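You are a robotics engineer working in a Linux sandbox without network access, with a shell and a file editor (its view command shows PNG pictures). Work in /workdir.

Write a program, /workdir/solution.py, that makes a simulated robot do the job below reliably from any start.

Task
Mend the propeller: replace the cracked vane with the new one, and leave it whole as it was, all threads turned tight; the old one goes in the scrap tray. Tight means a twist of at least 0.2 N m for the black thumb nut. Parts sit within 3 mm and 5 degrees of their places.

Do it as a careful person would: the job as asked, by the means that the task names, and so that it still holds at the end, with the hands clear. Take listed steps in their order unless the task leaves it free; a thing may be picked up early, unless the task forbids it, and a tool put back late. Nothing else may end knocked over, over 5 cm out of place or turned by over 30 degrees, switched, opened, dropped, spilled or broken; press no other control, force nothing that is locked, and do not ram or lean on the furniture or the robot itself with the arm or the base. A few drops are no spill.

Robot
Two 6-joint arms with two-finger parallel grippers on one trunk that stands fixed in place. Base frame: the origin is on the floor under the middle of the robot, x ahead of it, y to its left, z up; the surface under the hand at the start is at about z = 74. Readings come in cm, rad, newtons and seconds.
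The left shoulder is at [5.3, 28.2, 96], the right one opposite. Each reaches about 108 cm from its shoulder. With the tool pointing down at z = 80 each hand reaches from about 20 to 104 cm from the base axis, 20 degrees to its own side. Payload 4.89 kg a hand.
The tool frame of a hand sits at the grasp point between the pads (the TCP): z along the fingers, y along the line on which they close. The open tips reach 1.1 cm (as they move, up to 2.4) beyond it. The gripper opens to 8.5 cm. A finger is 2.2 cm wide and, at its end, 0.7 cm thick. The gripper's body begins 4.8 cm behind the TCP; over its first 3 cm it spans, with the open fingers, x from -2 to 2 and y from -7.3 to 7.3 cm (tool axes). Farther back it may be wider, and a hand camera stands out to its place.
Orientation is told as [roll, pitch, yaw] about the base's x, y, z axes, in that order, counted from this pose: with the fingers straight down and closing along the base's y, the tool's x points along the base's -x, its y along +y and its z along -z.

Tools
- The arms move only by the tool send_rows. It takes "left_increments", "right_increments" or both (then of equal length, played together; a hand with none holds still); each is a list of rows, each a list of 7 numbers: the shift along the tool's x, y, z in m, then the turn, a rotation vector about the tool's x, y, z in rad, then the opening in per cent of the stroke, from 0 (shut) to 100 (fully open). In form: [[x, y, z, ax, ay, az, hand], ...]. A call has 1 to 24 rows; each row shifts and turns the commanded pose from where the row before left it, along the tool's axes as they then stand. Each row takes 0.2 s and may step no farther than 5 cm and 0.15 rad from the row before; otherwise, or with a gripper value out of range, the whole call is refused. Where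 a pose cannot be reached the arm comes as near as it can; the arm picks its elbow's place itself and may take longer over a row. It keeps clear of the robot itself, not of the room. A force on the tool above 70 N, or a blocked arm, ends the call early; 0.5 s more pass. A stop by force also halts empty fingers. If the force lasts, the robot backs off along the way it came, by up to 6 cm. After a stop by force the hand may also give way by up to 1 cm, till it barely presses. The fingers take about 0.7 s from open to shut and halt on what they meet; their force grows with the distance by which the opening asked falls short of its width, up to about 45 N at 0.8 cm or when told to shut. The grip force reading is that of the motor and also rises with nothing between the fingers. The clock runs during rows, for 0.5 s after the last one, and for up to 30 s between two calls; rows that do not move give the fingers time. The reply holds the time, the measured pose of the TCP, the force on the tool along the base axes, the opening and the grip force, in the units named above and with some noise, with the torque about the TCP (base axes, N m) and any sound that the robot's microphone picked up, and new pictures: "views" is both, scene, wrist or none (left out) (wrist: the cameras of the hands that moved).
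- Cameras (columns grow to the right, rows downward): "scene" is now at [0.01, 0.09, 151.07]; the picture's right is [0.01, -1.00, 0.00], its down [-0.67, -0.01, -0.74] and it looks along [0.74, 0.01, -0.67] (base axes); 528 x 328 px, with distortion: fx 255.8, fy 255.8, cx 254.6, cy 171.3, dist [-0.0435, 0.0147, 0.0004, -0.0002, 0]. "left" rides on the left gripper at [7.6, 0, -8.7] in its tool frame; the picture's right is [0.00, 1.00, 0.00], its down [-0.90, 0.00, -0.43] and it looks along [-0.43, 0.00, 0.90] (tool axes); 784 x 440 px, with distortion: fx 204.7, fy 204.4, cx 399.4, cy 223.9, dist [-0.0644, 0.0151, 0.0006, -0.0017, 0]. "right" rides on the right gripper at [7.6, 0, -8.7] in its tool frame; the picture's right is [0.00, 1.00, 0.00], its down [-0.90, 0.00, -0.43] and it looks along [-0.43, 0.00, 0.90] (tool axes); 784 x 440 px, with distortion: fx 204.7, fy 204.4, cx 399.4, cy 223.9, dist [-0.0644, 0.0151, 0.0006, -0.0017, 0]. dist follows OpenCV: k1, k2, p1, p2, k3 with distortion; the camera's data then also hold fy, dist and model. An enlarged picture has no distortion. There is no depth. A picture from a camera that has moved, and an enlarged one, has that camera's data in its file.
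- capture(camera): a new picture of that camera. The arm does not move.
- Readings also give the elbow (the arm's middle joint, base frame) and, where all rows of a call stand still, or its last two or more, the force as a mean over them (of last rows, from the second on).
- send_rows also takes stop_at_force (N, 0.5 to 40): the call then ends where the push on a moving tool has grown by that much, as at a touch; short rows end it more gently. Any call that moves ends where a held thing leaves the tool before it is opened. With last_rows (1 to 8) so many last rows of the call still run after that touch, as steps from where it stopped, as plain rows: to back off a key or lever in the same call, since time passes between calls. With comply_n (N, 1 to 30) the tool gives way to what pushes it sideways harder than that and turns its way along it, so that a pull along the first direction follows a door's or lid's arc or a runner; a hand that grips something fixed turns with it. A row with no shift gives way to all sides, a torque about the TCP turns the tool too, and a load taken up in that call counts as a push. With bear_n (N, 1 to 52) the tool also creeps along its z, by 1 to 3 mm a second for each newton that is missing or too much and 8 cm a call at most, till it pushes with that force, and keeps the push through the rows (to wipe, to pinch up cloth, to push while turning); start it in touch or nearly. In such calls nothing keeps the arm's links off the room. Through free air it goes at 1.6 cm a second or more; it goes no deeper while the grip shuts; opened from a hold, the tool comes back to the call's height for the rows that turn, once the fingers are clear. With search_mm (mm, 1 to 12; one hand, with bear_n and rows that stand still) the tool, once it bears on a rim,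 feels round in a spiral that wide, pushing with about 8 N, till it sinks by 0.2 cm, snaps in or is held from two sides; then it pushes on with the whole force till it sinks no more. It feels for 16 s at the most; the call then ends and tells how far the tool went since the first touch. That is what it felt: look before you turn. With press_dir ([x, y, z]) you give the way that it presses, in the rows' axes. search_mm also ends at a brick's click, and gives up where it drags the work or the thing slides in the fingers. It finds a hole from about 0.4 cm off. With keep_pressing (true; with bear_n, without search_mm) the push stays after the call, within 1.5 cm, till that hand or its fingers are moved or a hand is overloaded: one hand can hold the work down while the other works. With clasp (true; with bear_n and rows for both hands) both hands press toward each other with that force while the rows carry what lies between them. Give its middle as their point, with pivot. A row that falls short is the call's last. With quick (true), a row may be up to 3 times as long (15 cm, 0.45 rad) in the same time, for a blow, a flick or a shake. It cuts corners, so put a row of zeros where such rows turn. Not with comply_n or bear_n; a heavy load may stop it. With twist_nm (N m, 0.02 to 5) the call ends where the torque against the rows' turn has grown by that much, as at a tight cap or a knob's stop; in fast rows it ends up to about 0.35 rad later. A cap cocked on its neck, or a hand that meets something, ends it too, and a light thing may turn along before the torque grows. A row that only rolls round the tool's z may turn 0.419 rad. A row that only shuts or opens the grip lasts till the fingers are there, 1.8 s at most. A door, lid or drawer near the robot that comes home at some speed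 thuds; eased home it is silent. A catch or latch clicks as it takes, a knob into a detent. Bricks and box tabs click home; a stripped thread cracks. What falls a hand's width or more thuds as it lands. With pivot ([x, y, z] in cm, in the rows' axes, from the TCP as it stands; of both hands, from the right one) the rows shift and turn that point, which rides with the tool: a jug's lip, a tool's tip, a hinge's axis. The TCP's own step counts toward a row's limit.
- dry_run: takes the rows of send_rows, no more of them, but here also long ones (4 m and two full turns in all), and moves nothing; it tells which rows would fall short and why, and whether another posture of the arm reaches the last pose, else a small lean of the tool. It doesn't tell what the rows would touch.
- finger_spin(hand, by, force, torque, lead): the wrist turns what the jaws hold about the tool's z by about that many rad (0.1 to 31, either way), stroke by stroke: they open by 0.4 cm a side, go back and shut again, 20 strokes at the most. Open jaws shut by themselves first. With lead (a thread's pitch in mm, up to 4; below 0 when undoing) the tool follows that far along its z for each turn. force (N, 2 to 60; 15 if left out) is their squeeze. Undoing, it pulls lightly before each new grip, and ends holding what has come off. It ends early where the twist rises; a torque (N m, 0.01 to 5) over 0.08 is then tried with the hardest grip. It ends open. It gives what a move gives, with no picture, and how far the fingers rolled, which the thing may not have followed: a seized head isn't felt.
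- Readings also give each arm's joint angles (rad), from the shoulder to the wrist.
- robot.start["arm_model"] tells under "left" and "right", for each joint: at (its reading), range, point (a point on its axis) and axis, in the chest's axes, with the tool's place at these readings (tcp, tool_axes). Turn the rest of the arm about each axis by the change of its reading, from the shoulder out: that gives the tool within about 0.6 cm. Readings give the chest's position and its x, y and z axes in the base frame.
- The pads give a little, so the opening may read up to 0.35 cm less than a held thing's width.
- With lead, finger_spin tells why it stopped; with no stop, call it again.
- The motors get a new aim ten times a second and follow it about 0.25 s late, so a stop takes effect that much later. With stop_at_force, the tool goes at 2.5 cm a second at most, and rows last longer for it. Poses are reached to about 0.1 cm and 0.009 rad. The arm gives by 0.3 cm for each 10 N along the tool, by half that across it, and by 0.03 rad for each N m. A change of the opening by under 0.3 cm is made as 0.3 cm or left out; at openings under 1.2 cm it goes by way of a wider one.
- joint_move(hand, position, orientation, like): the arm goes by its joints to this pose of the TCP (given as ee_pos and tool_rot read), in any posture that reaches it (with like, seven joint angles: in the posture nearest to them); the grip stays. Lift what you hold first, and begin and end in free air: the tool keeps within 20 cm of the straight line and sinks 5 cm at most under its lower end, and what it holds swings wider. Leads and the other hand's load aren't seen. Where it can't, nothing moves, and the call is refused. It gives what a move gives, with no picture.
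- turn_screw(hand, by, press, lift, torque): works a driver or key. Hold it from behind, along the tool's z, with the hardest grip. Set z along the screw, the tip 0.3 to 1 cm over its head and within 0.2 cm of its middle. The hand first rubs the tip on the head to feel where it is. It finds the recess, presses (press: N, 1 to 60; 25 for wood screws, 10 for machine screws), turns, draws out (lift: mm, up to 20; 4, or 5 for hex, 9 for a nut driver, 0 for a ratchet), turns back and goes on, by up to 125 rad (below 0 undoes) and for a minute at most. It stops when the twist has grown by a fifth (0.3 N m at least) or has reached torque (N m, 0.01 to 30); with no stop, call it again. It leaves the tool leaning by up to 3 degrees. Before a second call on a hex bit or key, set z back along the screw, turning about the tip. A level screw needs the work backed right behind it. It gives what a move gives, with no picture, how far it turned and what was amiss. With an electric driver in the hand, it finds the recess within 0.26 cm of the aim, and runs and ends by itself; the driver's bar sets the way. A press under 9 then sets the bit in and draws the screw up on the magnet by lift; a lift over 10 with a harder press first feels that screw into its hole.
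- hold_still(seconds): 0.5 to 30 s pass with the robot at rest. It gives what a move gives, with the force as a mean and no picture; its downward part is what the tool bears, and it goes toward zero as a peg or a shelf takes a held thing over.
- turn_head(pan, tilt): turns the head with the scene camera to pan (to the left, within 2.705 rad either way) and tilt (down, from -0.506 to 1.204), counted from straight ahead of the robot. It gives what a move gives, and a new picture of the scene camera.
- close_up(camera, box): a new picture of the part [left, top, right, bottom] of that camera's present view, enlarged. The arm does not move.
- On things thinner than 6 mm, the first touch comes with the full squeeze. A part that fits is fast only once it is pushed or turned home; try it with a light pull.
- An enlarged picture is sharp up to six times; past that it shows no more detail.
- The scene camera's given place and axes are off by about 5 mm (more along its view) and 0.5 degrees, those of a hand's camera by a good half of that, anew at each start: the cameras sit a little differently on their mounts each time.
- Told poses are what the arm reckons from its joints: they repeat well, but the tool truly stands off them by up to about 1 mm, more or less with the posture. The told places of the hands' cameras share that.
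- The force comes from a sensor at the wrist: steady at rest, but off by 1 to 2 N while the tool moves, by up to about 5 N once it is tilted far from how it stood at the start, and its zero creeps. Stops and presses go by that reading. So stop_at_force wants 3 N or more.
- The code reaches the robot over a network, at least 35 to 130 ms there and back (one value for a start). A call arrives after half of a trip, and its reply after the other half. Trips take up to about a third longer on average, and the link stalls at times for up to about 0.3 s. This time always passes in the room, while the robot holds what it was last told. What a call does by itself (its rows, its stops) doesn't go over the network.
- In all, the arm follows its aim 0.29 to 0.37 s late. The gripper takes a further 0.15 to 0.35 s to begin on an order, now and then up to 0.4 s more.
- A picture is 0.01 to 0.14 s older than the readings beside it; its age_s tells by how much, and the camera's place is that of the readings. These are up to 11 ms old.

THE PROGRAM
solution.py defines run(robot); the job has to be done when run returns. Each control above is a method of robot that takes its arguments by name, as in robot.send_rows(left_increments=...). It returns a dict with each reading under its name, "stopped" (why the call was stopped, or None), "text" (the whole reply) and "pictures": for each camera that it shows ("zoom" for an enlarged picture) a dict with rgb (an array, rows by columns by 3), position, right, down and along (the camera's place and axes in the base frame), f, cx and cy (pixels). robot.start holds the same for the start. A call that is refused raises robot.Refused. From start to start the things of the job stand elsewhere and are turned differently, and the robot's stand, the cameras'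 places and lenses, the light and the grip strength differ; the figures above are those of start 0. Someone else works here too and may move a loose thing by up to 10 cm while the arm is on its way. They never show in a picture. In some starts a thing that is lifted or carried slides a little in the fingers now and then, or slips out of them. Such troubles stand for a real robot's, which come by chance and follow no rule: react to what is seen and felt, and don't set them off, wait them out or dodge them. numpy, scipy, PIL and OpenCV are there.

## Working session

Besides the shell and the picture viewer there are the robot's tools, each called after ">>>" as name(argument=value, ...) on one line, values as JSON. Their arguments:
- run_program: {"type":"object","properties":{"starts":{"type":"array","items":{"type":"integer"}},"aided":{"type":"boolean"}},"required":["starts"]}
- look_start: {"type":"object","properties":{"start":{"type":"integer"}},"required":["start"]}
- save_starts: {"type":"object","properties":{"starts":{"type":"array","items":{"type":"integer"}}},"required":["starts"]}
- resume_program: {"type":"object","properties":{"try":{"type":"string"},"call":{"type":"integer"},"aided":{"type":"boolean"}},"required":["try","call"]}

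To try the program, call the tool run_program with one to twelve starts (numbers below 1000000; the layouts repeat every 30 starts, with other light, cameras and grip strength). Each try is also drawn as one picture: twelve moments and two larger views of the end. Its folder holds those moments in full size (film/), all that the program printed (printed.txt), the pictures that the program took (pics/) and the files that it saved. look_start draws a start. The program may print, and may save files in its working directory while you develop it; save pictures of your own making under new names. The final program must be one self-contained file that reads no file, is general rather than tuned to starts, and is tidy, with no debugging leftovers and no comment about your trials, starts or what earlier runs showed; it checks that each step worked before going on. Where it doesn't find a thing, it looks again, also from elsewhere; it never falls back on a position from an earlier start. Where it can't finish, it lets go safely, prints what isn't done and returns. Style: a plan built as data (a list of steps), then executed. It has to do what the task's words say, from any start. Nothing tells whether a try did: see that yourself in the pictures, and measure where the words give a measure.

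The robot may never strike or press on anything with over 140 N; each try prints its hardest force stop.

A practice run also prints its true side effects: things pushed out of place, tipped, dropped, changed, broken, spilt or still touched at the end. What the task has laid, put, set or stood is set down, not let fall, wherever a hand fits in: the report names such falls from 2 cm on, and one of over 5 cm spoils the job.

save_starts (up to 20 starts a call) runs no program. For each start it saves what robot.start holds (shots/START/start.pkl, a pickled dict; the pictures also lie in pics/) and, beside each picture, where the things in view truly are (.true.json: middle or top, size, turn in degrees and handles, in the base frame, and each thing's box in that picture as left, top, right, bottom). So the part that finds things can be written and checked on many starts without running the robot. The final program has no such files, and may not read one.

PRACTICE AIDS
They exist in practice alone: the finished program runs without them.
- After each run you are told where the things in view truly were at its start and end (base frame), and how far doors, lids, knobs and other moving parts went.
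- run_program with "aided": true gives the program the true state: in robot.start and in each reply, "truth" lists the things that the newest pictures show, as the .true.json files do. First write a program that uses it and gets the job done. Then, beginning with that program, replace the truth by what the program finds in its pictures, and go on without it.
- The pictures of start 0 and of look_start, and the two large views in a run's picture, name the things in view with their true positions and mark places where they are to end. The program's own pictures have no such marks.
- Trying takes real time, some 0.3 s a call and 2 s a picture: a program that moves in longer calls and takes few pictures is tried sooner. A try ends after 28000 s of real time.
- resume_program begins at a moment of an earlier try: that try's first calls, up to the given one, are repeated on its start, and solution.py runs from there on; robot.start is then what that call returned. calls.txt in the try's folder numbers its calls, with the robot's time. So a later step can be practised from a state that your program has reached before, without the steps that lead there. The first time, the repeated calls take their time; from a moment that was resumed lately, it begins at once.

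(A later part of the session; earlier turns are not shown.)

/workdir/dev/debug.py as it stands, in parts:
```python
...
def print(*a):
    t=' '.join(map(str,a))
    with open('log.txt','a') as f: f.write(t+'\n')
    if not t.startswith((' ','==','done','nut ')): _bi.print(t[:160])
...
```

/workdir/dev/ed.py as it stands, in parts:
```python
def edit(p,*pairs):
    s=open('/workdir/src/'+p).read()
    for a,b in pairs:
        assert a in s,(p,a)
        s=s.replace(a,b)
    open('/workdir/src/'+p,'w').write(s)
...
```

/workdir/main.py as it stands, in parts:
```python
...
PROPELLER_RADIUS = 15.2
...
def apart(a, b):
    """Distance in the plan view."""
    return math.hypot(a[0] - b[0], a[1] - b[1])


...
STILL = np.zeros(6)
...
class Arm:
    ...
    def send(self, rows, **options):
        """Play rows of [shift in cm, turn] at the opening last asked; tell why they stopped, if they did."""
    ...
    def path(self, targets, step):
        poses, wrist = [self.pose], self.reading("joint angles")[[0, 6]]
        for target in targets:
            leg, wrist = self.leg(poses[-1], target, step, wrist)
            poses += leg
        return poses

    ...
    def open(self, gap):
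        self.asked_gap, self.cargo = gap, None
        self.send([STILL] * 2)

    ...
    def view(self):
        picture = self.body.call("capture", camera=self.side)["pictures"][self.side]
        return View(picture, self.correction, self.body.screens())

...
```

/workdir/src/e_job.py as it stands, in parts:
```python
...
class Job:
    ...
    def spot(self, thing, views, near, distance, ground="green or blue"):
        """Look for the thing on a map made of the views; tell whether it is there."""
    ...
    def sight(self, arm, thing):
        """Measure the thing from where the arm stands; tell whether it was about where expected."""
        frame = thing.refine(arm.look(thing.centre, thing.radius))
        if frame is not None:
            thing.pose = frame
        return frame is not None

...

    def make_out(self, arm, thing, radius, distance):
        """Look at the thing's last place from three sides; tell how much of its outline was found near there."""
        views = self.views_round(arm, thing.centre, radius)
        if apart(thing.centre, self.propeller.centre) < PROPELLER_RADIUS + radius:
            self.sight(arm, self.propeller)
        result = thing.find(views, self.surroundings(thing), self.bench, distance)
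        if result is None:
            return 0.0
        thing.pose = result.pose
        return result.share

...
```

```bash
cd /workdir; sed -n 521,1041p src/e_job.py
```

```text
        _, line, hold = min(choices, key=lambda choice: choice[0])
        arm.move(raised(hold, 9), raised(hold, 4.5), gap=BLADE_GAP)
        arm.settle(raised(hold, 4.5), 0.12)
        arm.feel(raised(hold, -0.3), step=0.2)
        self.steadied = line
        if arm.pose[2, 3] > hold[2, 3] + 0.4:
            self.unsteady()
            self.over_stud(0, 0.0)
            raise Trouble("the helping hand did not get astride the blade")

    def near_helper(self, points):
        """Whether the working hand would, at these places, meet or cross the arm that holds a blade."""
        if self.steadied is None:
            return False
        line = apply(inverse(self.steadied), points)
        across = (points[..., 1] - self.steadied[1, 3]) * np.sign(self.helper.shoulder[1])
        return (np.hypot(np.minimum(line[..., 0] - 13, 0), line[..., 1]) < 21) | (across > 0)

    def unsteady(self):
        if self.steadied is not None:
            worker, hub = self.worker, self.propeller.centre
            if self.near_helper(place(worker.pose)) and apart(place(worker.pose), hub) > 8:
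                self.carry(worker, worker.drawn_in(worker.upright(hub, HOVER + 1)))
            self.helper.lift(BENCH + 11, step=1.0)
            self.steadied = None
            self.retire(self.helper)

    def keep_steady(self):
        """Renew the helping hand's hold if the propeller is no longer in it."""
        if self.steadied is not None:
            blades = [apply(self.propeller.pose @ pose(yaw=k * SIXTH), [13.3, 0, 0]) for k in range(6)]
            if min(apart(blade, apply(self.steadied, [13.3, 0, 0])) for blade in blades) < 2.0:
                return False
        self.steady()
        return True

    # ..................................................................... nuts

    def nut_hold(self, k, turn):
        propeller = self.propeller
        foot = BENCH + NUT_SEAT + max(0.0, propeller.nut_rise[k])
        return self.worker.upright(propeller.stud_place(k), foot + NUT_GRIP, turn)

    def over_stud(self, k, turn):
        arm, propeller = self.worker, self.propeller
        self.approach(arm, propeller, lambda: arm.upright(propeller.stud_place(k), HOVER, turn), NUT_GAP)

    def measure_nut(self, k):
        """How far nut k stands above its seat; None if there is no nut on that stud."""
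        propeller = self.propeller
        seat = propeller.pose @ propeller.stud(k, NUT_SEAT)
        view = self.worker.look(apply(seat, [0, 0, 1.5]), 3.0)
        expected = raised(seat, propeller.nut_rise.get(k, THREAD_LENGTH))
        result = fit([view], nut_parts(), expected, (0.03, 0.03, 1, 0, 0, 0))
        return result.pose[2, 3] - seat[2, 3] if result.share > 0.55 else None

    def take_hold_of_nut(self, k, turn):
        """Bring the open fingers down round nut k, the propeller being held."""
        self.over_stud(k, turn)
        if self.keep_steady():
            self.over_stud(k, turn)
        rise = self.measure_nut(k)
        if rise is None:
            raise Trouble(f"there is no nut on stud {k + 1}")
        self.propeller.nut_rise[k] = rise
        hold = self.nut_hold(k, turn)
        self.worker.settle(raised(hold, 1.5), 0.08)
        if self.worker.feel(hold, force=6, step=0.4):
            raise Trouble("a finger came down on the nut")
        self.worker.settle(hold, 0.08, tries=3)

    def stroke(self, direction, rise, **options):
        arm = self.worker
        stopped = arm.roll(direction * min(STROKE, arm.room_to_roll(direction)), 0.0, rise, **options)
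        if abs(arm.gap - NUT_WIDTH) > 0.3:
            raise Trouble("the nut is not between the fingers")
        return stopped

    def wind_back(self, k, direction):
        arm = self.worker
        rise = self.nut_hold(k, 0.0)[2, 3] - arm.pose[2, 3]
        arm.roll(-direction * arm.room_to_roll(-direction), NUT_GAP, float(np.clip(rise, -0.25, 0.25)))

    def take_off_nut(self, k):
        arm, propeller = self.worker, self.propeller
        if k not in propeller.nut_rise:
            return
        self.take_hold_of_nut(k, -STROKE / 2)
        empty = arm.load()
        for _ in range(14):
            self.stroke(-1, 0.4 * STROKE_RISE)
            propeller.nut_rise[k] += STROKE_RISE
            if propeller.nut_rise[k] > THREAD_LENGTH + 0.02:
                propeller.nut_rise[k] = THREAD_LENGTH
                low = arm.pose
                arm.move(raised(low, 0.45), step=0.15)
                if arm.load() - empty < 1.5:
                    break
                arm.move(low, step=0.15)
            self.wind_back(k, -1)
        else:
            raise Trouble(f"nut {k + 1} does not come off its thread")
        del propeller.nut_rise[k]
        propeller.clamped = bool(propeller.nut_rise)
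        nut = Nut(pose(*place(raised(arm.pose, -NUT_GRIP)), arm.yaw))
        self.loose_nuts.append(nut)
        arm.take(nut)
        self.park(arm)
        self.approach(arm, nut, lambda: arm.upright(nut.centre, HOVER, 2.0))
        nut.astray = False

    def pick_nut(self, nut, turn):
        arm, nut.astray = self.worker, True
        if self.near_helper(nut.centre):
            self.unsteady()
        self.approach(arm, nut, lambda: arm.upright(nut.centre, HOVER - 1.5, turn), NUT_GAP + 0.4)
        hold = arm.upright(nut.centre, BENCH + NUT_GRIP - 0.15, turn)
        arm.move(raised(hold, 1.5))
        arm.settle(raised(hold, 1.5), 0.06)
        if arm.feel(hold, force=6, step=0.4):
            raise Trouble("a finger came down on the nut")
        arm.grip(NUT_WIDTH)
        nut.pose = pose(*place(arm.pose)[:2], BENCH, arm.yaw)
        arm.take(nut)

    def gauge_nut(self):
        """See how the held nut sits in the fingers."""
        arm, middle = self.worker, pose(z=1.8)
        view = arm.look(apply(arm.cargo_pose, [0, 0, 1.2]), 2.5, at_cargo=True)
        result = fit([view], moved(nut_parts(), inverse(middle)), arm.cargo_pose @ middle,
                     (0.3, 0.02, 0.15, 0.005, 0.04, 0), (0.6, 0.3, 0.12))
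        if result.share < 0.55:
            raise Trouble("the nut does not sit in the fingers as it should")
        arm.held = inverse(arm.pose) @ result.pose @ inverse(middle)

    def work_in(self, arm, target, slack, search):
        """Lower a held part over the studs to the target, feeling round for them if it meets their tops."""
        arm.feel(raised(target, -0.1), step=0.12)
        for _ in range(2):
            if arm.pose[2, 3] > target[2, 3] + slack:
                arm.send([STILL] * 3, bear_n=6, search_mm=search)
        return arm.pose[2, 3] < target[2, 3] + slack

    def put_on_nut(self, k):
        arm, propeller = self.worker, self.propeller
        if k in propeller.nut_rise:
            return
        nut = min(self.loose_nuts, key=lambda loose: apart(loose.centre, propeller.centre))
        stud = propeller.stud_place(k)
        turn = float(np.clip(wrap(bearing(propeller.centre, stud) - arm.azimuth(stud)), -2.4, 2.4))

        def over(z):
            return arm.carrying(pose(*propeller.stud_place(k)[:2], z, arm.azimuth(stud) + turn))

        self.pick_nut(nut, turn)
        self.approach(arm, propeller, lambda: over(OVER_STUDS + 0.1))
        self.gauge_nut()
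        arm.settle(over(OVER_STUDS), 0.05)
        if not self.work_in(arm, over(BENCH + NUT_SEAT + THREAD_LENGTH), 0.35, 4):
            raise Trouble(f"the nut did not go onto stud {k + 1}")
        nut.pose = arm.cargo_pose
        arm.open(NUT_GAP)
        arm.lift(HOVER)
        self.sight(arm, propeller)
        rise = self.measure_nut(k)
        if rise is None or rise > THREAD_LENGTH + 0.4:
            raise Trouble(f"the nut does not sit on stud {k + 1}")
        self.loose_nuts.remove(nut)
        propeller.nut_rise[k] = THREAD_LENGTH

    def run_down_nut(self, k):
        """Spin nut k down until it meets the plate."""
        propeller = self.propeller
        for _ in range(3):
            self.take_hold_of_nut(k, STROKE / 2)
            for _ in range(math.ceil(propeller.nut_rise[k] / STROKE_RISE) + 2):
                stopped = self.stroke(1, -STROKE_RISE, twist_nm=0.12)
                propeller.nut_rise[k] = max(0.0, propeller.nut_rise[k] - STROKE_RISE)
                if stopped:
                    break
                self.wind_back(k, 1)
            self.worker.open(NUT_GAP)
            self.worker.lift(HOVER)
            propeller.clamped = True
            self.sight(self.worker, propeller)
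            rise = self.measure_nut(k)
            if stopped and rise is not None and rise < 0.2:
                return
        raise Trouble(f"nut {k + 1} does not run down to the plate")

    def tighten_nut(self, k):
        """Turn nut k in small steps until the wrist feels the twist that is wanted."""
        arm = self.worker
        self.take_hold_of_nut(k, 2.4)
        zero = []
        for _ in range(3):
            self.body.call("hold_still", seconds=0.5)
            zero.append(arm.reading("ft_torque")[2])
        arm.grip(NUT_WIDTH)
        twists = [0.0]
        while arm.room_to_roll(1) > 0.4:
            arm.roll(0.3 if twists[-1] < 0.17 and len(twists) > 1 else 0.14, 0.0, pace=0.07)
            twists.append(float(arm.reading("ft_torque")[2] - np.mean(zero)))
            slipping = len(twists) > 8 and np.median(twists[-8:]) > LEAST_TIGHT
            if min(twists[-2:]) > TIGHT - 0.04 and twists[-1] > TIGHT or slipping:
                break
        arm.open(NUT_GAP)
        arm.lift(HOVER)
        if np.median(twists[-3:]) < LEAST_TIGHT and min(twists[-2:]) < LEAST_TIGHT:
            raise Trouble(f"nut {k + 1} is not tight yet")
        print(f"nut {k + 1} took {max(twists):.2f} N m")

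    # .................................................................... plate

    def boss_hold(self, plate, above=0.0):
        """The tool pose on the boss with two holes in sight and the last joint nearest its middle."""
        arm, centre = self.worker, place(plate)
        turn = min((wrap(heading(plate @ stud_pose(k)) - arm.azimuth(centre)) for k in range(3)), key=abs)
        return arm.upright(centre, centre[2] + BOSS_GRIP + above, turn)

    def take_boss(self, plate):
        arm = self.worker
        hold = self.boss_hold(plate)
        arm.move(raised(hold, 1.8))
        arm.settle(raised(hold, 1.8), 0.07)
        if arm.feel(hold, force=6, step=0.4):
            raise Trouble("a finger came down on the boss")
        arm.grip(BOSS_WIDTH)

    def turn_for_vane(self):
        """The least turn of the propeller that lets the hands at the slot; if it can be, one that reaches the tray."""
        for wanted in ([arm for arm in self.arms if self.rest_in_tray(arm, 0.0)[1] is not None], self.arms):
            for turn in sorted(np.radians(np.arange(-60, 61, 2)), key=abs):
                slots = [self.propeller.pose @ pose(yaw=turn + play) @ slot_pose(0, True) for play in (-0.06, 0, 0.06)]
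                able = [arm for arm in self.arms if all(map(arm.can_pinch, slots))]
                if self.body.right in able and any(arm in able for arm in wanted):
                    return turn
        raise Trouble("the vane's slot is out of reach")

    def slide_hub(self, goal):
        """Slide the propeller, of which the working hand has hold, to another pose on the bench."""
        arm = self.worker
        arm.move(goal @ inverse(self.propeller.pose) @ arm.pose, step=0.4)
        self.propeller.pose = goal

    def take_off_plate(self):
        arm, propeller = self.worker, self.propeller
        if not propeller.plate_on:
            return
        self.approach(arm, propeller, lambda: at_height(self.boss_hold(propeller.pose @ propeller.seat()), HOVER),
                      BOSS_GAP)
        turn = self.turn_for_vane()
        empty = arm.load()
        self.take_boss(propeller.pose @ propeller.seat())
        if turn:
            self.slide_hub(propeller.pose @ pose(yaw=turn))
            arm.roll(math.copysign(0.015, turn), 0.0)
        self.plate.pose = propeller.pose @ propeller.seat()
        arm.take(self.plate)
        propeller.plate_on = False
        self.try_weight(arm, empty, OVER_STUDS + BOSS_GRIP - arm.pose[2, 3])
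        self.park(arm)
        self.approach(arm, self.plate, lambda: at_height(self.boss_hold(self.plate.pose), HOVER))
        self.plate.astray = False

    def put_on_plate(self):
        arm, propeller, plate = self.worker, self.propeller, self.plate
        if propeller.plate_on:
            return
        self.approach(arm, propeller, lambda: at_height(self.boss_hold(propeller.pose @ propeller.seat()), HOVER),
                      FULL_GAP)
        plate.astray = True
        self.approach(arm, plate, lambda: at_height(self.boss_hold(plate.pose), HOVER), BOSS_GAP)
        self.take_boss(plate.pose)
        plate.pose = plate.pose @ pose(yaw=2 * SIXTH * round(wrap(arm.yaw - heading(plate.pose)) / (2 * SIXTH)))
        arm.take(plate)

        def over(z):
            seat = propeller.pose @ propeller.seat()
            return arm.carrying(pose(*place(seat)[:2], z, tool_yaw(self.boss_hold(seat))))

        measured = propeller.pose
        self.approach(arm, propeller, lambda: over(OVER_STUDS + 0.1))
        if apart(place(measured), place(propeller.pose)) < 0.4:
            propeller.pose = measured
        view = arm.look(apply(arm.cargo_pose, plate.middle), plate.radius, at_cargo=True)
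        result = fit([view], plate.parts(), arm.cargo_pose, (0.4, 0.2, 0.2, 0.01, 0.04, 0.04))
        if result.share < 0.55:
            raise Trouble("the plate does not sit in the fingers as it should")
        arm.held = inverse(arm.pose) @ result.pose
        arm.settle(over(OVER_STUDS), 0.05)
        if not self.work_in(arm, over(BENCH + PLATE_SEAT), 0.35, 3):
            raise Trouble("the plate did not go onto the studs")
        propeller.plate_on, arm.cargo = True, None
        off = inverse(self.home) @ propeller.pose
        if abs(heading(off)) > 0.08 or np.linalg.norm(place(off)) > 1.0:
            self.slide_hub(self.home)
        arm.open(BOSS_GAP)
        arm.lift(HOVER)

    # .................................................................... vanes

    def pick_vane(self, arm, vane):
        """Pinch the vane's neck and draw it up."""
        vane.astray = not vane.socketed
        self.approach(arm, vane, lambda: pinch(vane.pose, 3.5), NECK_GAP)
        hold = pinch(vane.pose)
        arm.move(pinch(vane.pose, 1.1), step=1.5)
        arm.settle(pinch(vane.pose, 1.1), 0.06)
        if arm.feel(hold, force=3.0, step=0.08) and arm.pose[2, 3] > hold[2, 3] + 0.2:
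            raise Trouble("a finger came down on the vane")
        arm.grip(NECK_WIDTH)
        found = vane.pose, vane.socketed, vane.astray
        try:
            arm.take(vane)
            arm.move(raised(arm.pose, 0.9), step=0.2)
        except Lost:
            vane.pose, vane.socketed, vane.astray = found
            raise
        vane.socketed = False
        if vane is self.old_vane:
            self.propeller.vanes.discard(0)
        arm.move(raised(arm.pose, 1.3), step=0.3)
        self.gauge_vane(arm)

    def gauge_vane(self, arm):
        """See from its root how the held vane sits in the fingers."""
        neck = pose(x=3.1, z=1.35)
        grip = arm.held @ neck
        square = pose(grip[0, 3], 0, grip[2, 3], pitch=math.atan2(-grip[2, 0], grip[0, 0]))
        view = arm.look(apply(arm.cargo_pose, [1, 0, ROOT_HEIGHT]), 2.5, at_cargo=True)
        result = fit([view], moved(vane_parts()[:2], inverse(neck)), arm.pose @ square,
                     (0.3, 0.05, 0, 0, 0, 0.02), (0.6, 0.3, 0.12, 0.06))
        if result.share < 0.55:
            raise Trouble("the vane does not sit in the fingers as it should")
        arm.held = inverse(arm.pose) @ result.pose @ inverse(neck)

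    def rest_in_tray(self, arm, wrist):
        """A pose of a vane on the tray's floor that the arm reaches with little turning of its last joint."""
        options = []
        for x, y, yaw, end in itertools.product((0, -1.2, 1.2), (0, -1.5, 1.5), (0, -0.4, 0.4), (0, math.pi)):
            rest = self.tray.pose @ pose(x, y, TRAY_FLOOR + 0.35, yaw + end) @ pose(x=-6.2)
            hold = pinch(rest)
            if self.tray.distance(apply(rest, self.old_vane.points())).max() < -1.5 \
                    and arm.reaches(raised(hold, 4.5), hold, spare=0.15):
                options.append((abs(arm.solve(hold)[0][5] - wrist) + math.hypot(x, y) + 2 * abs(yaw), rest))
        return min(options, key=lambda option: option[0], default=(None, None))

    def scrap_old_vane(self):
        propeller, vane = self.propeller, self.old_vane
        for _ in range(2):
            if self.scrapped:
                return
            if vane.socketed:
                vane.pose = propeller.pose @ slot_pose(0, loose=True)
            costs = {arm: self.rest_in_tray(arm, arm.solve(pinch(vane.pose))[0][5])[0]
                     for arm in self.arms if arm.can_pinch(vane.pose)}
            if not costs:
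                raise Trouble("no hand reaches the cracked vane")
            arm = min(costs, key=lambda able: math.inf if costs[able] is None else costs[able])
            if vane.socketed:
                self.approach(arm, propeller, lambda: raised(pinch(propeller.pose @ slot_pose(0)), 4.5), NECK_GAP)
                vane.pose = propeller.pose @ slot_pose(0, loose=True)
            self.pick_vane(arm, vane)
            if costs[arm] is not None:
                return self.lay_in_tray(arm)
            self.park(arm)
        raise Trouble("the cracked vane could not be brought to the tray")

    def lay_in_tray(self, arm):
        vane = self.old_vane

        def rest():
            frame = self.rest_in_tray(arm, arm.reading("joint angles")[6])[1]
            if frame is None:
                raise Trouble("the tray is out of reach")
            return frame

        self.approach(arm, self.tray, lambda: arm.carrying(at_height(rest(), BENCH + TRAY_RIM + 0.8)))
        frame = rest()
        self.carry(arm, at_height(arm.carrying(frame), arm.pose[2, 3]))
        if arm.feel(raised(arm.carrying(frame), 0.8), step=0.3):
            raise Trouble("the cracked vane met something on its way into the tray")
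        self.set_down(arm, frame)
        self.approach(arm, self.tray, lambda: self.overview(arm, self.tray.centre))
        if not (self.spot(vane, [arm.view()], self.tray.centre, 10, "red") and self.in_tray(vane)):
            raise Trouble("the cracked vane is not seen in the tray")
        self.scrapped, vane.astray = True, False

    def fit_new_vane(self):
        arm, propeller, vane = self.body.right, self.propeller, self.new_vane
        if 0 in propeller.vanes:
            return
        self.make_way(arm)
        arm.lift(HOVER + 2)
        arm.move(raised(pinch(vane.pose), 8))
        self.pick_vane(arm, vane)

        def over(z):
            return arm.carrying(at_height(propeller.pose @ slot_pose(0) @ pose(x=0.09), z))

        self.approach(arm, propeller, lambda: over(OVER_STUDS + 0.4))
        self.gauge_vane(arm)
        for _ in range(3):
            self.approach(arm, propeller, lambda: over(BENCH + HUB_TOP + 0.6))
            self.gauge_vane(arm)
            arm.settle(over(BENCH + HUB_TOP + 0.3), 0.04)
            arm.feel(over(BENCH + ROOT_FLOOR - 0.05), force=3.0, step=0.08)
            if arm.wiggle_down(over(BENCH + ROOT_FLOOR + 0.25)[2, 3]):
                break
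        else:
            raise Trouble("the root did not go into its slot")
        arm.open(NECK_GAP)
        arm.move(raised(arm.pose, 3.5), step=1.0)
        vane.pose, vane.socketed = propeller.pose @ slot_pose(0, loose=True), True
        seated = apply(vane.pose, [1, 0, ROOT_HEIGHT])
        if not self.sight(arm, vane) or np.linalg.norm(apply(vane.pose, [1, 0, ROOT_HEIGHT]) - seated) > 0.35:
            vane.socketed = False
            raise Trouble("the new vane does not sit in its slot")
        propeller.vanes.add(0)
        vane.astray = False
        arm.lift(HOVER + 2)

    # ................................................................... ending

    def inspect(self):
        arm, propeller = self.worker, self.propeller
        self.approach(arm, propeller, lambda: arm.upright(propeller.centre, HOVER), FULL_GAP)
        if self.crack_shares(arm).max() > 0.004:
            raise Trouble("a blade still shows a crack")

    def clear_hands(self):
        self.steadied = None
        for arm in self.arms:
            arm.lift(HOVER + 3, step=1.0)
        for arm in self.arms:
            self.retire(arm)

    def let_go(self):
        """Set down whatever is held, then open the hands and raise them."""
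        for arm in self.arms:
            if arm is self.helper and self.steadied is not None:
                continue
            if arm.cargo:
                try:
                    self.park(arm)
                except Trouble as trouble:
                    print(f"setting down: {trouble}")
            if arm.cargo:
                arm.feel(at_height(arm.pose, BENCH + 2.5), step=0.25)
                arm.cargo.dropped(arm.cargo_pose)
            if arm.asked_gap == 0:
                arm.open(arm.gap + 1.0)
            arm.lift(HOVER, step=1.0)

    def recover(self):
        self.upset = True
        self.let_go()
        self.gather()
        if self.propeller.dragged:
            self.bring_home()
            self.propeller.dragged = False
        if self.worker is not None and self.worker.correction is not None:
            self.draw_nearer()


# ------------------------------------------------------------------------ plan

Step = namedtuple("Step", "title action arguments", defaults=[()])
PLAN = [
    Step("find the propeller, the new vane and the tray", Job.survey),
    Step("find the cracked vane", Job.study_propeller),
    Step("check the helping hand's camera", Job.calibrate, ("helper",)),
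    Step("check the working hand's camera", Job.calibrate, ("worker",)),
    Step("bring the nuts within reach", Job.draw_nearer),
    *[Step(f"take off nut {k + 1}", Job.take_off_nut, (k,)) for k in NUTS],
    Step("release the propeller", Job.unsteady),
    Step("take off the clamp plate", Job.take_off_plate),
    Step("put the cracked vane in the scrap tray", Job.scrap_old_vane),
    Step("fit the new vane", Job.fit_new_vane),
    Step("put the clamp plate back", Job.put_on_plate),
    *[step for k in NUTS for step in (Step(f"put nut {k + 1} on its stud", Job.put_on_nut, (k,)),
                                      Step(f"run nut {k + 1} down", Job.run_down_nut, (k,)))],
    Step("bring the propeller back to its place", Job.bring_home),
    *[Step(f"tighten nut {k + 1}", Job.tighten_nut, (k,)) for k in NUTS],
    *[Step(f"check that nut {k + 1} is still tight", Job.tighten_nut, (k,)) for k in NUTS],
    Step("release the propeller", Job.unsteady),
    Step("look the propeller over", Job.inspect),
    Step("take the hands clear", Job.clear_hands),
]
GIVING_UP = [Step("let go", Job.let_go), Step("take the hands clear", Job.clear_hands)]
RETRIES = 7


def attempt(job, step):
    try:
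        step.action(job, *step.arguments)
    except Trouble as trouble:
        print(f"{step.title}: {trouble}")
    except (ValueError, StopIteration, QhullError, cv2.error) as error:
        print(f"{step.title}: a measurement made no sense ({error!r})")
    else:
        return True
    return False


def carry_out(job, step):
    """Do a step; where it goes wrong, put things in order and try again."""
    recovery = Step(step.title, Job.recover)
    return attempt(job, step) or any(attempt(job, recovery) and attempt(job, step) for _ in range(RETRIES))


def run(robot):
    job = Job(robot)
    for index, step in enumerate(PLAN):
        if not carry_out(job, step):
            for last in GIVING_UP:
                attempt(job, last)
            print("Not done: " + "; ".join(left.title for left in PLAN[index:]))
            return
        print(f"done: {step.title}")
```

```bash
cd /workdir; sed -n 185,215p runs/034_start28/log.txt | cut -c1-260; sed -n 520,552p runs/034_start28/calls.txt | cut -c1-220; cat dev/inject.py
```

```text
    #507 t1093 fit gauge_vane: [81.39, -21.46, 80.81, 174.0, -0.1, -0.0] sh 0.84 n 38 | vane [78.2, -21.1, 80.3] 174.0 t1
    #509 t1094 fit refine:propeller [87.22, -22.03, 74.0, 173.8, 0.0, 0.0] sh 0.98 n 596 | eller hub [87.1, -22.0, 76.3] -126.0 t0
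    #510 t1094 fit gauge_vane: [81.48, -21.35, 78.17, 174.0, 0.4, 0.0] sh 0.84 n 38 | eller hub [87.1, -22.0, 76.3] -126.0 t0
      #515 settle 5 calls, off [0.02, -0.05, -0.06]
    #519 t1108 fit refine:new vane [84.64, -21.71, 74.87, 173.5, 0.0, 0.0] sh 1.00 n 69 | vane [78.3, -21.0, 75.3] 174.0 t5
done: fit the new vane
== step 12 put the clamp plate back  (call 520, t 1110, cpu 150)
    #522 t1115 fit refine:propeller [87.19, -22.06, 74.0, 173.7, 0.0, 0.0] sh 0.93 n 618 | eller hub [87.1, -22.0, 76.3] -126.0 t0
    #524 t1118 fit refine:clamp plate [78.56, 10.53, 74.0, 0.3, 0.0, 0.0] sh 1.00 n 89 | amp plate [78.5, 10.6, 75.0] -102.0 t0
    #524 t1118 fit refine:clamp plate [78.57, 10.54, 74.0, 47.7, 0.0, 0.0] sh 1.00 n 127 | amp plate [78.5, 10.6, 75.0] -102.0 t0
      #525 settle 0 calls, off [0.02, 0.0, 0.02]
INJECT clamp plate r=0.0
      #534 t1142 STOP stopped in row 19 (right hand): the force on the tool passed its limit at 70 N (the readings are fro [84.17, -44.66, 85.31] F[-0.5, 0.5, 0.4]
put the clamp plate back: the clamp plate slipped out of the fingers
    make_out 0.43 [79.6, -40.79, 75.62, 117.3, -0.6, -0.2]
    make_out 0.45 [79.57, -40.75, 75.58, 169.1, 0.2, 0.1]
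  LOC #550 clamp plate True mid [79.6, -40.7, 75.9] tilt 0 r 20.2 cpu 9 | ([89.3, -34.6, 76.5], 19, 11.53)
  GRIP ([79.56, -40.74, 78.88, 34.1, -0.1, -0.3], 2.98, 0.0, 0.53)
      #552 settle 0 calls, off [-0.01, 0.01, -0.06]
      load -0.47
put the clamp plate back: the fingers shut to 0.0 cm instead of 3.0
    make_out 0.53 [79.59, -40.74, 75.68, 1.7, -1.1, -0.1]
    make_out 0.47 [79.58, -40.74, 75.57, 175.2, 0.1, 0.2]
  LOC #573 clamp plate True mid [79.6, -40.7, 75.8] tilt 0 r 20.2 cpu 10 | ([89.3, -34.6, 76.5], 19, 11.52)
  GRIP ([79.57, -40.73, 78.87, -139.8, -0.1, 0.2], 2.98, 0.0, 0.6)
      #576 settle 0 calls, off [-0.07, -0.0, 0.01]
      load -0.53
put the clamp plate back: the fingers shut to 0.0 cm instead of 3.0
    make_out 0.56 [79.56, -40.76, 75.65, 0.4, -0.6, -0.1]
    make_out 0.45 [79.6, -40.72, 75.58, -1.0, -0.0, 0.1]
  LOC #597 clamp plate True mid [79.6, -40.7, 75.9] tilt 0 r 20.1 cpu 10 | ([89.3, -34.6, 76.5], 19, 11.49)
520 1110.1 s send_rows
521 1115.2 s send_rows
522 1115.2 s close_up
523 1118.2 s send_rows
524 1118.2 s close_up
525 1120.4 s send_rows
526 1122.1 s send_rows
527 1123.5 s send_rows
528 1126.4 s send_rows
529 1128.3 s send_rows
530 1133.0 s send_rows
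531 1134.6 s hold_still
532 1136.2 s send_rows
533 1137.5 s send_rows
534 1141.7 s send_rows
535 1143.2 s send_rows
536 1146.7 s send_rows
537 1146.8 s close_up
538 1150.5 s send_rows
539 1150.6 s close_up
540 1154.3 s send_rows
541 1154.3 s close_up
542 1154.5 s close_up
543 1162.1 s send_rows
544 1163.5 s send_rows
545 1163.6 s close_up
546 1166.9 s send_rows
547 1167.0 s close_up
548 1170.3 s send_rows
549 1170.3 s close_up
550 1170.5 s close_up
551 1176.0 s send_rows
552 1177.9 s send_rows

# ===== emulated slips =====
_INJ={'done':set(),'step':'','rng':None,'k':0}
_carry2=carry_out
def carry_out(job,step):
    _INJ['step']=step.title; _INJ['job']=job
    if _INJ['rng'] is None: _INJ['rng']=np.random.default_rng(int(abs(job.body.robot.start['right_ee_pos'][0]*1000))+SEED)
    _INJ['r']=_INJ['rng'].uniform(0,1); _INJ['on']=_INJ['rng'].uniform()<CHANCE
    if step.title==LAST: return False
    return _carry2(job,step)
_travel=Arm.travel
def _itravel(self,poses):
    key=_INJ['step']
    if self.cargo is not None and _INJ['on'] and key not in _INJ['done'] and len(poses)>4 and apart(place(poses[0]),place(poses[-1]))>5:
        th=self.cargo; hub=_INJ['job'].propeller.centre
        r=np.array([apart(apply(p@self.held,th.middle),hub) for p in poses])
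        idx=np.nonzero(r<(16 if isinstance(th,Nut) else 20))[0]
        if isinstance(th,Vane) and _INJ['r']*10%1<0.25: idx=np.arange(len(poses))
        if len(idx):
            i=int(np.clip(idx[int(_INJ['r']*len(idx))],1,len(poses)-1)); _INJ['done'].add(key)
            rows=[]
            ps=poses[:i+3]
            for k,(a,b) in enumerate(zip(ps,ps[1:])):
                row=untwist(inverse(a)@b); rows.append([*map(float,row[:3]/100),*map(float,row[3:]),0.0 if k<i-2 else 100*(th.width+0.9)/FULL_GAP])
            rows+=[[0.0]*6+[rows[-1][6]]]*2
            cut=max(0,len(rows)-20)
            for part in (rows[:cut][:24],rows[:cut][24:],rows[cut:]):
                if part: self.body.call('send_rows',**{self.side+'_increments':part})
            print('INJECT %s r=%.1f'%(th.name,r[i]))
            self.body.call('hold_still',seconds=1.0)
            self.send([STILL]*3); self.send([STILL]*3)
    return _travel(self,poses)
Arm.travel=_itravel
```

```bash
cd /workdir; cat src/d_things.py; ls runs/034_start28/ runs/034_start28/film | head -80; head -c 1500 runs/034_start28/calls.txt
```

```text
# ---------------------------------------------------------------------- things

LEVEL = (1.0, 1.0, 0, 0, 0, 0.1)
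HOLDER_FLOOR = 0.76
BOSS_GRIP = 3.3                 # from the plate's underside up to the tool
COLOURS = {"yellow": "yellow", "blade": "yellow", "grey": "grey", None: "grey", "red": "red",
           "black": "black", "bore": "black", "hole": "black"}
ROUND = np.radians(np.arange(0, 360, 15))

# The tool comes to hold; in shutting to width, the fingers turn the thing as if the tool had come to square.
# drawback tells how much worse the grip is than the best of its kind.
Grip = namedtuple("Grip", "hold square width drawback")


class Thing:
    """Something on the bench: how it looks, and where it was last seen."""

    name, radius, middle, spread, width = "", 5.0, (0, 0, 0), LEVEL, 0.0
    yaws, map_scale, fringe, least_share = (0.0,), 3.0, 0.3, 0.55

    def __init__(self, frame=None):
        self.pose = frame

    @property
    def centre(self):
        return apply(self.pose, self.middle)

    def points(self):
        return np.concatenate([part.points for part in self.parts()])

    def bodies(self):
        """The convex bodies that it is made of, where it now is: (points, colour)."""
        return [(apply(self.pose, part.points), COLOURS[part.ink]) for part in self.parts()]

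    def refine(self, view):
        """The fitted pose, if the view shows the thing about where it is expected."""
        result = fit([view], self.parts(), self.pose, self.spread, view.reaches)
        return result.pose if result.share > self.least_share and result.count > 30 else None

    def spotted(self, frame):
        """Take a rough place from a map."""
        self.pose = frame


class Loose(Thing):
    """Something that the hands carry.  It is astray from being gone for until it is seen where it belongs."""

    astray, colour, steepest, resting = False, "", 0.0, np.eye(4)
    least_room, footprint, elbow_room, heaviest, plain_share = 0.05, 0.0, 0.5, 1.5, 0.45

    def dropped(self, frame):
        """Expect the thing on the bench under this pose."""
        self.pose = pose(*place(frame)[:2], BENCH, heading(frame)) @ self.resting

    def lies_flat(self):
        frame = self.pose @ inverse(self.resting)
        return tilt(frame) < 0.15 and abs(apply(frame, apply(self.resting, self.middle))[2]
                                          - apply(self.resting, self.middle)[2] - BENCH) < 0.3

    def find(self, views, known, bench, distance):
        """The best fit near the last place, in any attitude, to what is new in the views; None if nothing is."""
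        points = surface([part.points for part in self.parts() if COLOURS[part.ink] == self.colour], self.radius / 7)
        images = [novelty(view, self.colour, known, bench) for view in views]
        solids = [half_spaces(body) for body, _ in known if apart(body.mean(0), self.centre) < distance + 12]
        solids.append(np.array([[0, 0, 1, 0.2 - BENCH]]))
        guesses = guess_poses(views, images, points, self.centre, distance, self.steepest, solids)
        guesses, fits = [frame for score, frame in guesses if score > 0.02], self.fits_near(views, [self.pose])
        for _ in range(4):
            fits = [result for result in fits if not buried(apply(result.pose, points), solids)]
            if guesses and all(result.share < 0.85 for result in fits):
                close = [apart(apply(frame, self.middle), apply(guesses[0], self.middle)) < 2.5 for frame in guesses]
                fits += self.fits_near(views, list(itertools.compress(guesses, close)))
                guesses = [frame for frame, used in zip(guesses, close) if not used]
        fits = [result for result in fits if result.share > 0.3 and not buried(apply(result.pose, points), solids)]
        return max(fits, key=lambda result: result.share, default=None)

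    def claims(self):
        """The discs of bench, (middle, radius), that have to be free where it is parked."""
        return [(self.middle, self.footprint)]

    def rests(self, guess):
        """Poses close to the guess in which the thing would lie by itself."""
        return []

    def fit_lying(self, views, start, spread):
        """Fit the outline in all the views, with the spread told about its middle along the base's axes."""
        pivot = pose(*apply(start, self.middle))
        parts = moved([part for part in self.parts() if part.ink not in ("bore", "hole")], inverse(pivot) @ start)
        result = fit(views, parts, pivot, spread)
        return result._replace(pose=result.pose @ inverse(pivot) @ start)

    def fits_near(self, views, guesses):
        """Fits that start from the guesses; a resting pose is preferred to a leaning one."""
        fits = [self.fit_lying(views, start, (0.5, 0.5, 0.05, 0.02, 0.02, 0.3)) for start in self.rests(guesses[0])]
        for start in guesses[:6] + [result.pose for result in sorted(fits, key=lambda result: -result.share)[:2]]:
            result = self.fit_lying(views, start, (0.5, 0.5, 0.5, 0.3, 0.3, 0.3))
            if apply(result.pose, self.points())[:, 2].min() > BENCH - 0.4:
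                fits.append(result._replace(share=result.share - 0.08))
        return fits


class Propeller(Thing):
    """Its x runs along the vane that is to be changed."""

    name, radius, middle = "propeller", 7.5, (0, 0, HUB_TOP)
    yaws = np.radians(np.arange(0, 60, 4))

    def __init__(self):
        super().__init__()
        self.vanes, self.plate_on, self.clamped = set(range(6)), True, True
        self.first_stud, self.dragged = SIXTH / 2, False
        self.nut_rise = {k: 0.0 for k in range(3)}

    def seat(self):
        return pose(z=PLATE_SEAT + (0 if self.clamped else 0.07), yaw=self.first_stud)

    def stud(self, k, z=0.0):
        return pose(yaw=self.first_stud) @ stud_pose(k, z)

    def stud_place(self, k):
        return place(self.pose @ self.stud(k))

    def parts(self):
        parts = [part for k in self.vanes
                 for part in moved(vane_parts(1.5), slot_pose(k, not self.clamped))]
        if self.plate_on:
            parts += moved(plate_parts(holes=False), self.seat())
        else:
            parts.append(Part(ring(HUB_RADIUS, HUB_TOP - 0.15), "grey", 0))
        for k in range(3):
            if k not in self.nut_rise:
                parts += moved([Part(cylinder(STUD_WIDTH / 2, HUB_TOP, STUD_TOP), None, 6)], self.stud(k))
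            else:
                parts += moved(nut_parts(), self.stud(k, NUT_SEAT + self.nut_rise[k]))
        return parts

    def bodies(self):
        hub = cylinder(HUB_RADIUS, 0, PLATE_SEAT + PLATE_THICK if self.plate_on else HUB_TOP)
        return super().bodies() + [(apply(self.pose, hub), "grey")]

    def peaks(self):
        """What stands up from the hub: (place, radius, top)."""
        return [(self.centre, BOSS_WIDTH / 2, BENCH + PLATE_SEAT + BOSS_TOP)] + [
            (self.stud_place(k), NUT_WIDTH / 2, BENCH + NUT_SEAT + NUT_HEIGHT + self.nut_rise[k])
            if k in self.nut_rise else (self.stud_place(k), 0.35, BENCH + STUD_TOP) for k in range(3)]

    def patches(self):
        blade = vane_parts()[-1].points
        return [(apply(slot_pose(k), blade), "yellow") for k in range(6)] + [(ring(HUB_RADIUS, 0), "grey")]

    def spotted(self, frame):
        sixths = 0 if self.pose is None else round(wrap(heading(self.pose) - heading(frame)) / SIXTH)
        self.pose = frame @ pose(yaw=sixths * SIXTH)


class Plate(Loose):
    name, radius, middle, width = "clamp plate", 6.5, (0, 0, PLATE_THICK), BOSS_WIDTH
    colour, steepest, footprint, heaviest = "grey", 0.9, 6.0, 3.5

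    def parts(self):
        return plate_parts(holes=True)

    def points(self):
        return cylinder(HUB_RADIUS, 0, PLATE_THICK)

    def bodies(self):
        return super().bodies() + [(apply(self.pose, self.points()), "grey")]

    def rests(self, guess):
        """Level on the bench, on the hub or on the tops of the studs."""
        return [pose(*place(guess)[:2], BENCH + level) for level in (0, PLATE_SEAT + 0.07, STUD_TOP)]

    def grips(self):
        holds = [self.pose @ tool([0, 0, BOSS_GRIP], yaw, lean) for yaw in ROUND for lean in (0, -0.25, 0.25)]
        return [Grip(hold, hold, BOSS_WIDTH, 3 * tilt(inverse(self.pose) @ hold @ FINGERS_DOWN)) for hold in holds]

    def patches(self):
        return [(ring(HUB_RADIUS, 0), "grey")]

    def refine(self, view):
        disc = fit([view], plate_parts(holes=False), self.pose, (1, 1, 0, 0, 0, 0), (0.8, 0.4, 0.2))
        if disc.share < 0.55:
            return None
        angles = np.radians(np.arange(360))
        circle = view.project(apply(disc.pose, ring(STUD_CIRCLE, PLATE_THICK, 360)))[None]
        darkness = view.sample(view.ink("hole"), circle)[0]
        spots = gaussian_filter1d(darkness, 2.5, mode="wrap") - gaussian_filter1d(darkness, 10, mode="wrap")
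        spots *= cv2.erode(view.sample(view.clear, circle), np.ones((1, 15), np.uint8))[0]
        start = disc.pose @ pose(yaw=angles[spots.reshape(3, 120).sum(0).argmax()])
        result = fit([view], self.parts(), start, LEVEL, (0.25, 0.12))
        return result.pose if result.share > 0.55 else None


class Nut(Loose):
    name, radius, middle, spread, width = "thumb nut", 3.5, (0, 0, 1.4), (1, 1, 0, 0, 0, 0), NUT_WIDTH
    map_scale, least_share = 5.0, 0.7
    colour, steepest, footprint, elbow_room, plain_share = "black", math.pi, 3.8, 2.2, 0.6

    def parts(self):
        return nut_parts()

    def rests(self, guess):
        """On either end or on its side, on the bench or on top of the propeller."""
        middle, poses = apply(guess, self.middle), []
        on_end = [pose(), pose(pitch=math.pi)]
        for attitude in on_end + [pose(yaw=yaw, pitch=pitch) for yaw in ROUND[::3] for pitch in (1.27, math.pi / 2)]:
            centred = attitude @ pose(*-np.array(self.middle))
            low = apply(centred, self.points())[:, 2].min()
            levels = np.array([0, HUB_TOP, NUT_SEAT, NUT_SEAT + THREAD_LENGTH]) + BENCH - low
            poses.append(pose(*middle[:2], levels[abs(levels - middle[2]).argmin()]) @ centred)
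        return poses

    def grips(self):
        """Across whichever end is up, or, if it lies on its side, across the head or from end to end."""
        axis = self.pose[:3, 2]
        along, leans = bearing((0, 0), axis), (-0.5, -0.25, 0, 0.3, 0.6)
        if axis[2] < -0.8:
            ways = [(0.75, NUT_FOOT, yaw, 0.0, (0.0,)) for yaw in ROUND]
        elif axis[2] > 0.96:
            ways = [(1.8, NUT_WIDTH, yaw, 0.0, (0.6, 0.25)) for yaw in ROUND]
        else:
            ways = [(1.8, NUT_WIDTH, along + turn, askew, (0.6, 0.3))
                    for turn in (0, math.pi) for askew in (0, -0.3, 0.3)]
            ways += [(NUT_HEIGHT / 2, NUT_HEIGHT, along + turn, askew, (0.6, 0.2, -0.2))
                     for turn in (-math.pi / 2, math.pi / 2) for askew in (0, -0.25, 0.25) if abs(axis[2]) < 0.4]
        grips = []
        for (level, width, yaw, askew, depths), lean, aside in itertools.product(ways, leans, (0, -0.65, 0.65)):
            for depth in depths:
                hold, square = (tool(apply(self.pose, [0, 0, level]), yaw + turn, lean)
                                @ pose(x=aside, z=depth - finger_length(width)) for turn in (askew, 0))
                grips.append(Grip(hold, square, width, 3 * abs(askew) + abs(aside) + 2 * (depths[0] - depth)))
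        return grips

    def patches(self):
        return [(ring(1.2, 0), "black")]


class Vane(Loose):
    radius, middle, width = 6.0, (4.0, 0, 0.8), NECK_WIDTH
    yaws = np.radians(np.arange(0, 360, 6))
    colour, steepest, least_room, footprint, resting = "yellow", 1.7, -0.25, 7.0, LYING

    def __init__(self, name):
        super().__init__()
        self.name, self.socketed = name, True

    def parts(self):
        return vane_parts(1.5 if self.socketed else 0.0)

    def patches(self):
        return [(part.points, "yellow") for part in vane_parts()]

    def rests(self, guess):
        return [pose(*place(guess)[:2], BENCH, heading(guess)) @ LYING]

    def claims(self):
        return [((0.5, 0, 0), 3.6), ((5.5, 0, 0), 3.2), ((10, 0, 0), 3.9)]

    def grips(self):
        """By the neck, leaning either way, or by the root's flat faces if it lies on its edge."""
        ways = [(pinch(pose()), NECK_WIDTH, 0.0)]
        ways += [(tool([1.45 - 0.7 * math.tan(lean), 0, 0.9], 0, lean) @ pose(x=-1.1, z=-2.47), NECK_WIDTH + 0.15, 0.5)
                 for lean in (0, -0.25, -0.5)]
        ways += [(tool([3.35, 0, 1.0], 0, lean) @ pose(x=1.1, z=-2.47), NECK_WIDTH + 0.1, 0.5) for lean in (0.2, 0.6)]
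        ways += [(pose(2.2, 0, ROOT_HEIGHT / 2, roll=side * math.pi / 2) @ tool([0, 0, 0], 0, lean) @ pose(z=-2.0),
                  ROOT_HEIGHT, 0.5) for side in (-1, 1) for lean in (-0.3, 0, 0.3)]
        grips, neck = [], pose(z=1.2)
        for (local, width, drawback), askew, turn in itertools.product(ways, (0, -0.2, 0.2, -0.4, 0.4), (0, math.pi)):
            hold, square = (self.pose @ neck @ pose(roll=roll) @ inverse(neck) @ local @ pose(yaw=turn)
                            for roll in (askew, 0))
            grips.append(Grip(hold, square, width, drawback + 4 * abs(askew)))
        return grips

    def refine(self, view):
        level = pose(*place(self.pose), heading(self.pose))
        attitude = inverse(level) @ self.pose
        result = fit([view], moved(self.parts(), attitude), level, LEVEL, view.reaches)
        return result.pose @ attitude if result.share > 0.55 and result.count > 30 else None

    def spotted(self, frame):
        if self.socketed and self.pose is not None and apart(place(frame), place(self.pose)) > 3:
            self.socketed, self.astray = False, True
        self.pose = frame @ (pose(z=HOLDER_FLOOR) @ SAGGING if self.socketed else LYING)

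    def dropped(self, frame):
        self.socketed = False
        super().dropped(frame)


class Tray(Thing):
    name, radius, middle = "scrap tray", 13.0, (0, 0, TRAY_RIM / 2)
    yaws, map_scale, fringe = np.radians(np.arange(0, 180, 6)), 2.0, 1.5

    def parts(self):
        return tray_parts()

    def patches(self):
        return [(tray_parts()[0].points, "red")]

    def bodies(self):
        x, y = TRAY_LENGTH / 2, TRAY_WIDTH / 2
        walls = [box((-x, x), (side * y, side * (y - 0.8)), (0, TRAY_RIM)) for side in (-1, 1)]
        walls += [box((side * x, side * (x - 0.8)), (-y, y), (0, TRAY_RIM)) for side in (-1, 1)]
        return [(apply(self.pose, body), "red") for body in walls + [box((-x, x), (-y, y), (0, TRAY_FLOOR))]]

    def refine(self, view):
        """Lay the tray, any way round, so that the sight lines to red meet it and those to the bench do not."""
        plan, eye = Plan([view], self.centre, 22, BENCH + TRAY_RIM, 2.0), place(view.camera)
        red, plain = plan.colour["red"], plan.colour["red"] | plan.colour["green"]
        if red.sum() < 0.25 * TRAY_LENGTH * TRAY_WIDTH * plan.scale ** 2:
            return None
        depths = np.linspace(1, (eye[2] - BENCH) / (eye[2] - plan.z), 4)
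        lines = eye + depths[:, None, None] * (plan.points[plain] - eye)

        def misses(values):
            beyond = Tray(pose(*values[:2], BENCH, values[2])).distance(lines).min(0) - TRAY_LIP
            return np.maximum(np.where(red[plain], beyond, -beyond), 0)

        starts = [[*plan.points[red].mean(0)[:2], heading(self.pose) + turn] for turn in ROUND[:12:3]]
        best = min((least_squares(misses, start, loss="cauchy") for start in starts), key=lambda trial: trial.cost)
        return pose(*best.x[:2], BENCH, best.x[2]) if np.sum(best.fun > 0.8) < 0.06 * red.sum() else None

    def distance(self, points):
        """How far these points lie outside the tray in the plan view; negative inside it."""
        beyond = abs(apply(inverse(self.pose), points)[..., :2]) - [TRAY_LENGTH / 2, TRAY_WIDTH / 2]
        return np.linalg.norm(np.maximum(beyond, 0), axis=-1) + np.minimum(beyond.max(-1), 0)
runs/034_start28/:
calls.txt
film
film.png
loc089.pkl
loc119.pkl
loc208.pkl
loc237.pkl
loc269.pkl
loc298.pkl
loc334.pkl
loc365.pkl
loc394.pkl
loc426.pkl
loc461.pkl
loc492.pkl
loc550.pkl
loc573.pkl
loc597.pkl
loc620.pkl
loc643.pkl
loc666.pkl
loc682.pkl
loc706.pkl
log.txt
pics
printed.txt
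solution.py
state00.pkl
state01.pkl
state02.pkl
state03.pkl
state04.pkl
state05.pkl
state06.pkl
state07.pkl
state08.pkl
state09.pkl
state10.pkl
state11.pkl
state12.pkl

runs/034_start28/film:
00_0s.png
01_40s.png
02_95s.png
03_144s.png
04_243s.png
05_342s.png
06_538s.png
07_745s.png
08_924s.png
09_1081s.png
10_1336s.png
11_1520s.png
1 2.9 s send_rows
2 5.3 s send_rows
3 5.4 s capture
4 5.5 s capture
5 14.0 s send_rows
6 15.6 s send_rows
7 15.7 s close_up
8 17.2 s send_rows
9 17.3 s close_up
10 17.4 s close_up
11 17.5 s close_up
12 17.6 s close_up
13 17.7 s close_up
14 17.9 s close_up
15 21.1 s send_rows
16 26.0 s send_rows
17 26.1 s close_up
18 27.5 s send_rows
19 27.6 s close_up
20 30.9 s send_rows
21 30.9 s close_up
22 34.2 s send_rows
23 34.3 s close_up
24 40.2 s send_rows
25 43.9 s send_rows
26 44.0 s close_up
27 45.3 s send_rows
28 45.4 s close_up
29 48.7 s send_rows
30 48.8 s close_up
31 52.1 s send_rows
32 52.2 s close_up
33 59.8 s send_rows
34 62.2 s send_rows
35 62.3 s close_up
36 67.5 s send_rows
37 68.6 s send_rows
38 74.2 s send_rows
39 75.2 s send_rows
40 75.3 s close_up
41 75.8 s close_up
42 77.0 s send_rows
43 78.0 s send_rows
44 79.1 s send_rows
45 80.6 s send_rows
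46 81.7 s hold_still
47 86.0 s send_rows
48 90.3 s send_rows
49 94.5 s send_rows
50 98.6 s send_rows
51 102.8 s send_rows
52 106.9 s send_rows
53 111.0 s send_rows
54 115.0 s send_rows
55 119.3 s send_rows
56 123.6 s send_rows
57 127.8 s send_rows
58 131.9 s send_rows
59 136.2 s send_rows
60 140.2 s send_rows
61 144.4 s send_rows
62 146.0 s send_rows
63 147.2 s hold_still
64 147.3 s capture
65 148.9 s send_rows
66 151.8 s send_rows
67 153.3 s hold_still
68 155.0 s send_rows
69 156.5 s send_rows
70 159.3 s send_rows
71 160.4 s send_rows
72 164.9 s send_rows
73 165.9 s send_rows
74 167.2 s send_rows
75 169.7 s send_rows
76 169.8 
```

```bash
cd /workdir; cat > /tmp/e1.py <<'EOF'
exec(open('dev/ed.py').read())
edit('e_job.py',
('''        if apart(thing.centre, self.propeller.centre) < PROPELLER_RADIUS + radius:
            self.sight(arm, self.propeller)
''','''        if apart(thing.centre, self.propeller.centre) < PROPELLER_RADIUS + radius:
            self.check_propeller(arm)
'''),
('''    def make_out(self, arm, thing, radius, distance):
''','''    def check_propeller(self, arm):
        """Measure the propeller from here, also if it has been shifted; if it is hidden, its last pose stands."""
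        propeller, known = self.propeller, self.propeller.pose
        if not self.sight(arm, propeller):
            if not (self.spot(propeller, [arm.view()], propeller.centre, 25) and self.sight(arm, propeller)):
                propeller.pose = known

    def make_out(self, arm, thing, radius, distance):
'''))
s=open('dev/inject.py').read()
s=s.replace("            self.send([STILL]*3); self.send([STILL]*3)\n","            self.send([STILL]*3); self.send([STILL]*3)\n            print('INJECT: caught again'); poses=self.path(poses[min(i+3,len(poses)-1):],1.5)\n")
open('dev/inject.py','w').write(s)
EOF
python /tmp/e1.py; cat dev/x_par.py dev/x_tray.py; cat mk.sh; cat dev/t16.py | head -30; ls runs/034_start28/pics | sed -n 1,400p | grep -E "^5[34]" 
```

```text
SEED,CHANCE,LAST,LIMIT=3,0.7,'tighten nut 1',2900

_lay=Job.lay_in_tray
def _ilay(self,arm):
    if 'tray' not in _INJ['done']:
        _INJ['done'].add('tray'); r=_INJ['rng']; a=r.uniform(0,6.3); d=r.uniform(5,10)
        fake=pose(d*math.cos(a),d*math.sin(a))@self.tray.pose@pose(yaw=r.uniform(-.5,.5)); real=self.tray.pose; self.tray.pose=fake
        if self.rest_in_tray(arm,0.0)[1] is None: self.tray.pose=real
        else: print('  FAKE TRAY',_show(fake),_show(real))
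    return _lay(self,arm)
Job.lay_in_tray=_ilay
_so=Job.slip_out
def _dso(self,arm):
    a=place(arm.pose); _so(self,arm); print('  SLIPOUT',arm.cargo.name,(place(arm.pose)-a).round(1).tolist())
Job.slip_out=_dso
#!/bin/bash
cd /workdir; cat src/a_base.py src/b_vision.py src/c_arm.py src/d_things.py src/e_job.py > main.py
if [ "$1" = final ]; then cp main.py solution.py; else cat main.py dev/debug.py "$@" > solution.py; fi
python -c "import ast;ast.parse(open('solution.py').read())"; python -m pyflakes main.py 2>/dev/null
import sys,glob,json
sys.path.insert(0,'/workdir')
from main import *
from PIL import Image
def load(run,n):
    f=glob.glob(f'/workdir/runs/{run}/pics/%03d_*.png'%n)[0]; j=json.load(open(f[:-4]+'.json'))
    j=j.get('camera',j) if isinstance(j.get('camera'),dict) else j
    p=dict(j); p['rgb']=np.array(Image.open(f).convert('RGB')); return p
if __name__=='__main__':
    print({k:v for k,v in load('033_start158',330).items() if k!='rgb'})
    for n in (315,330,332,334,335,339,341,343,344,356,365,367,369,379,380,382):
        v=View(load('033_start158',n)); P=Propeller(); P.plate_on=False; P.clamped=False; P.nut_rise={}
        best=None
        for x,y in ((88.5,-28.1),(88.5,-30),(88.4,-31.7)):
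            for yaw in (-34,-42,-50,-58,-66):
                r=fit([v],P.parts(),pose(x,y,74,math.radians(yaw)),LEVEL,(1.5,0.8,0.4,0.2))
                if best is None or r.share>best.share: best=r
        print(n,place(best.pose)[:2].round(1),round(math.degrees(heading(best.pose))),round(best.share,2),best.count)
535_zoom.json
535_zoom.png
537_zoom.json
537_zoom.png
539_zoom.json
539_zoom.png
542_zoom.json
542_zoom.png
544_zoom.json
544_zoom.png
546_zoom.json
546_zoom.png
```

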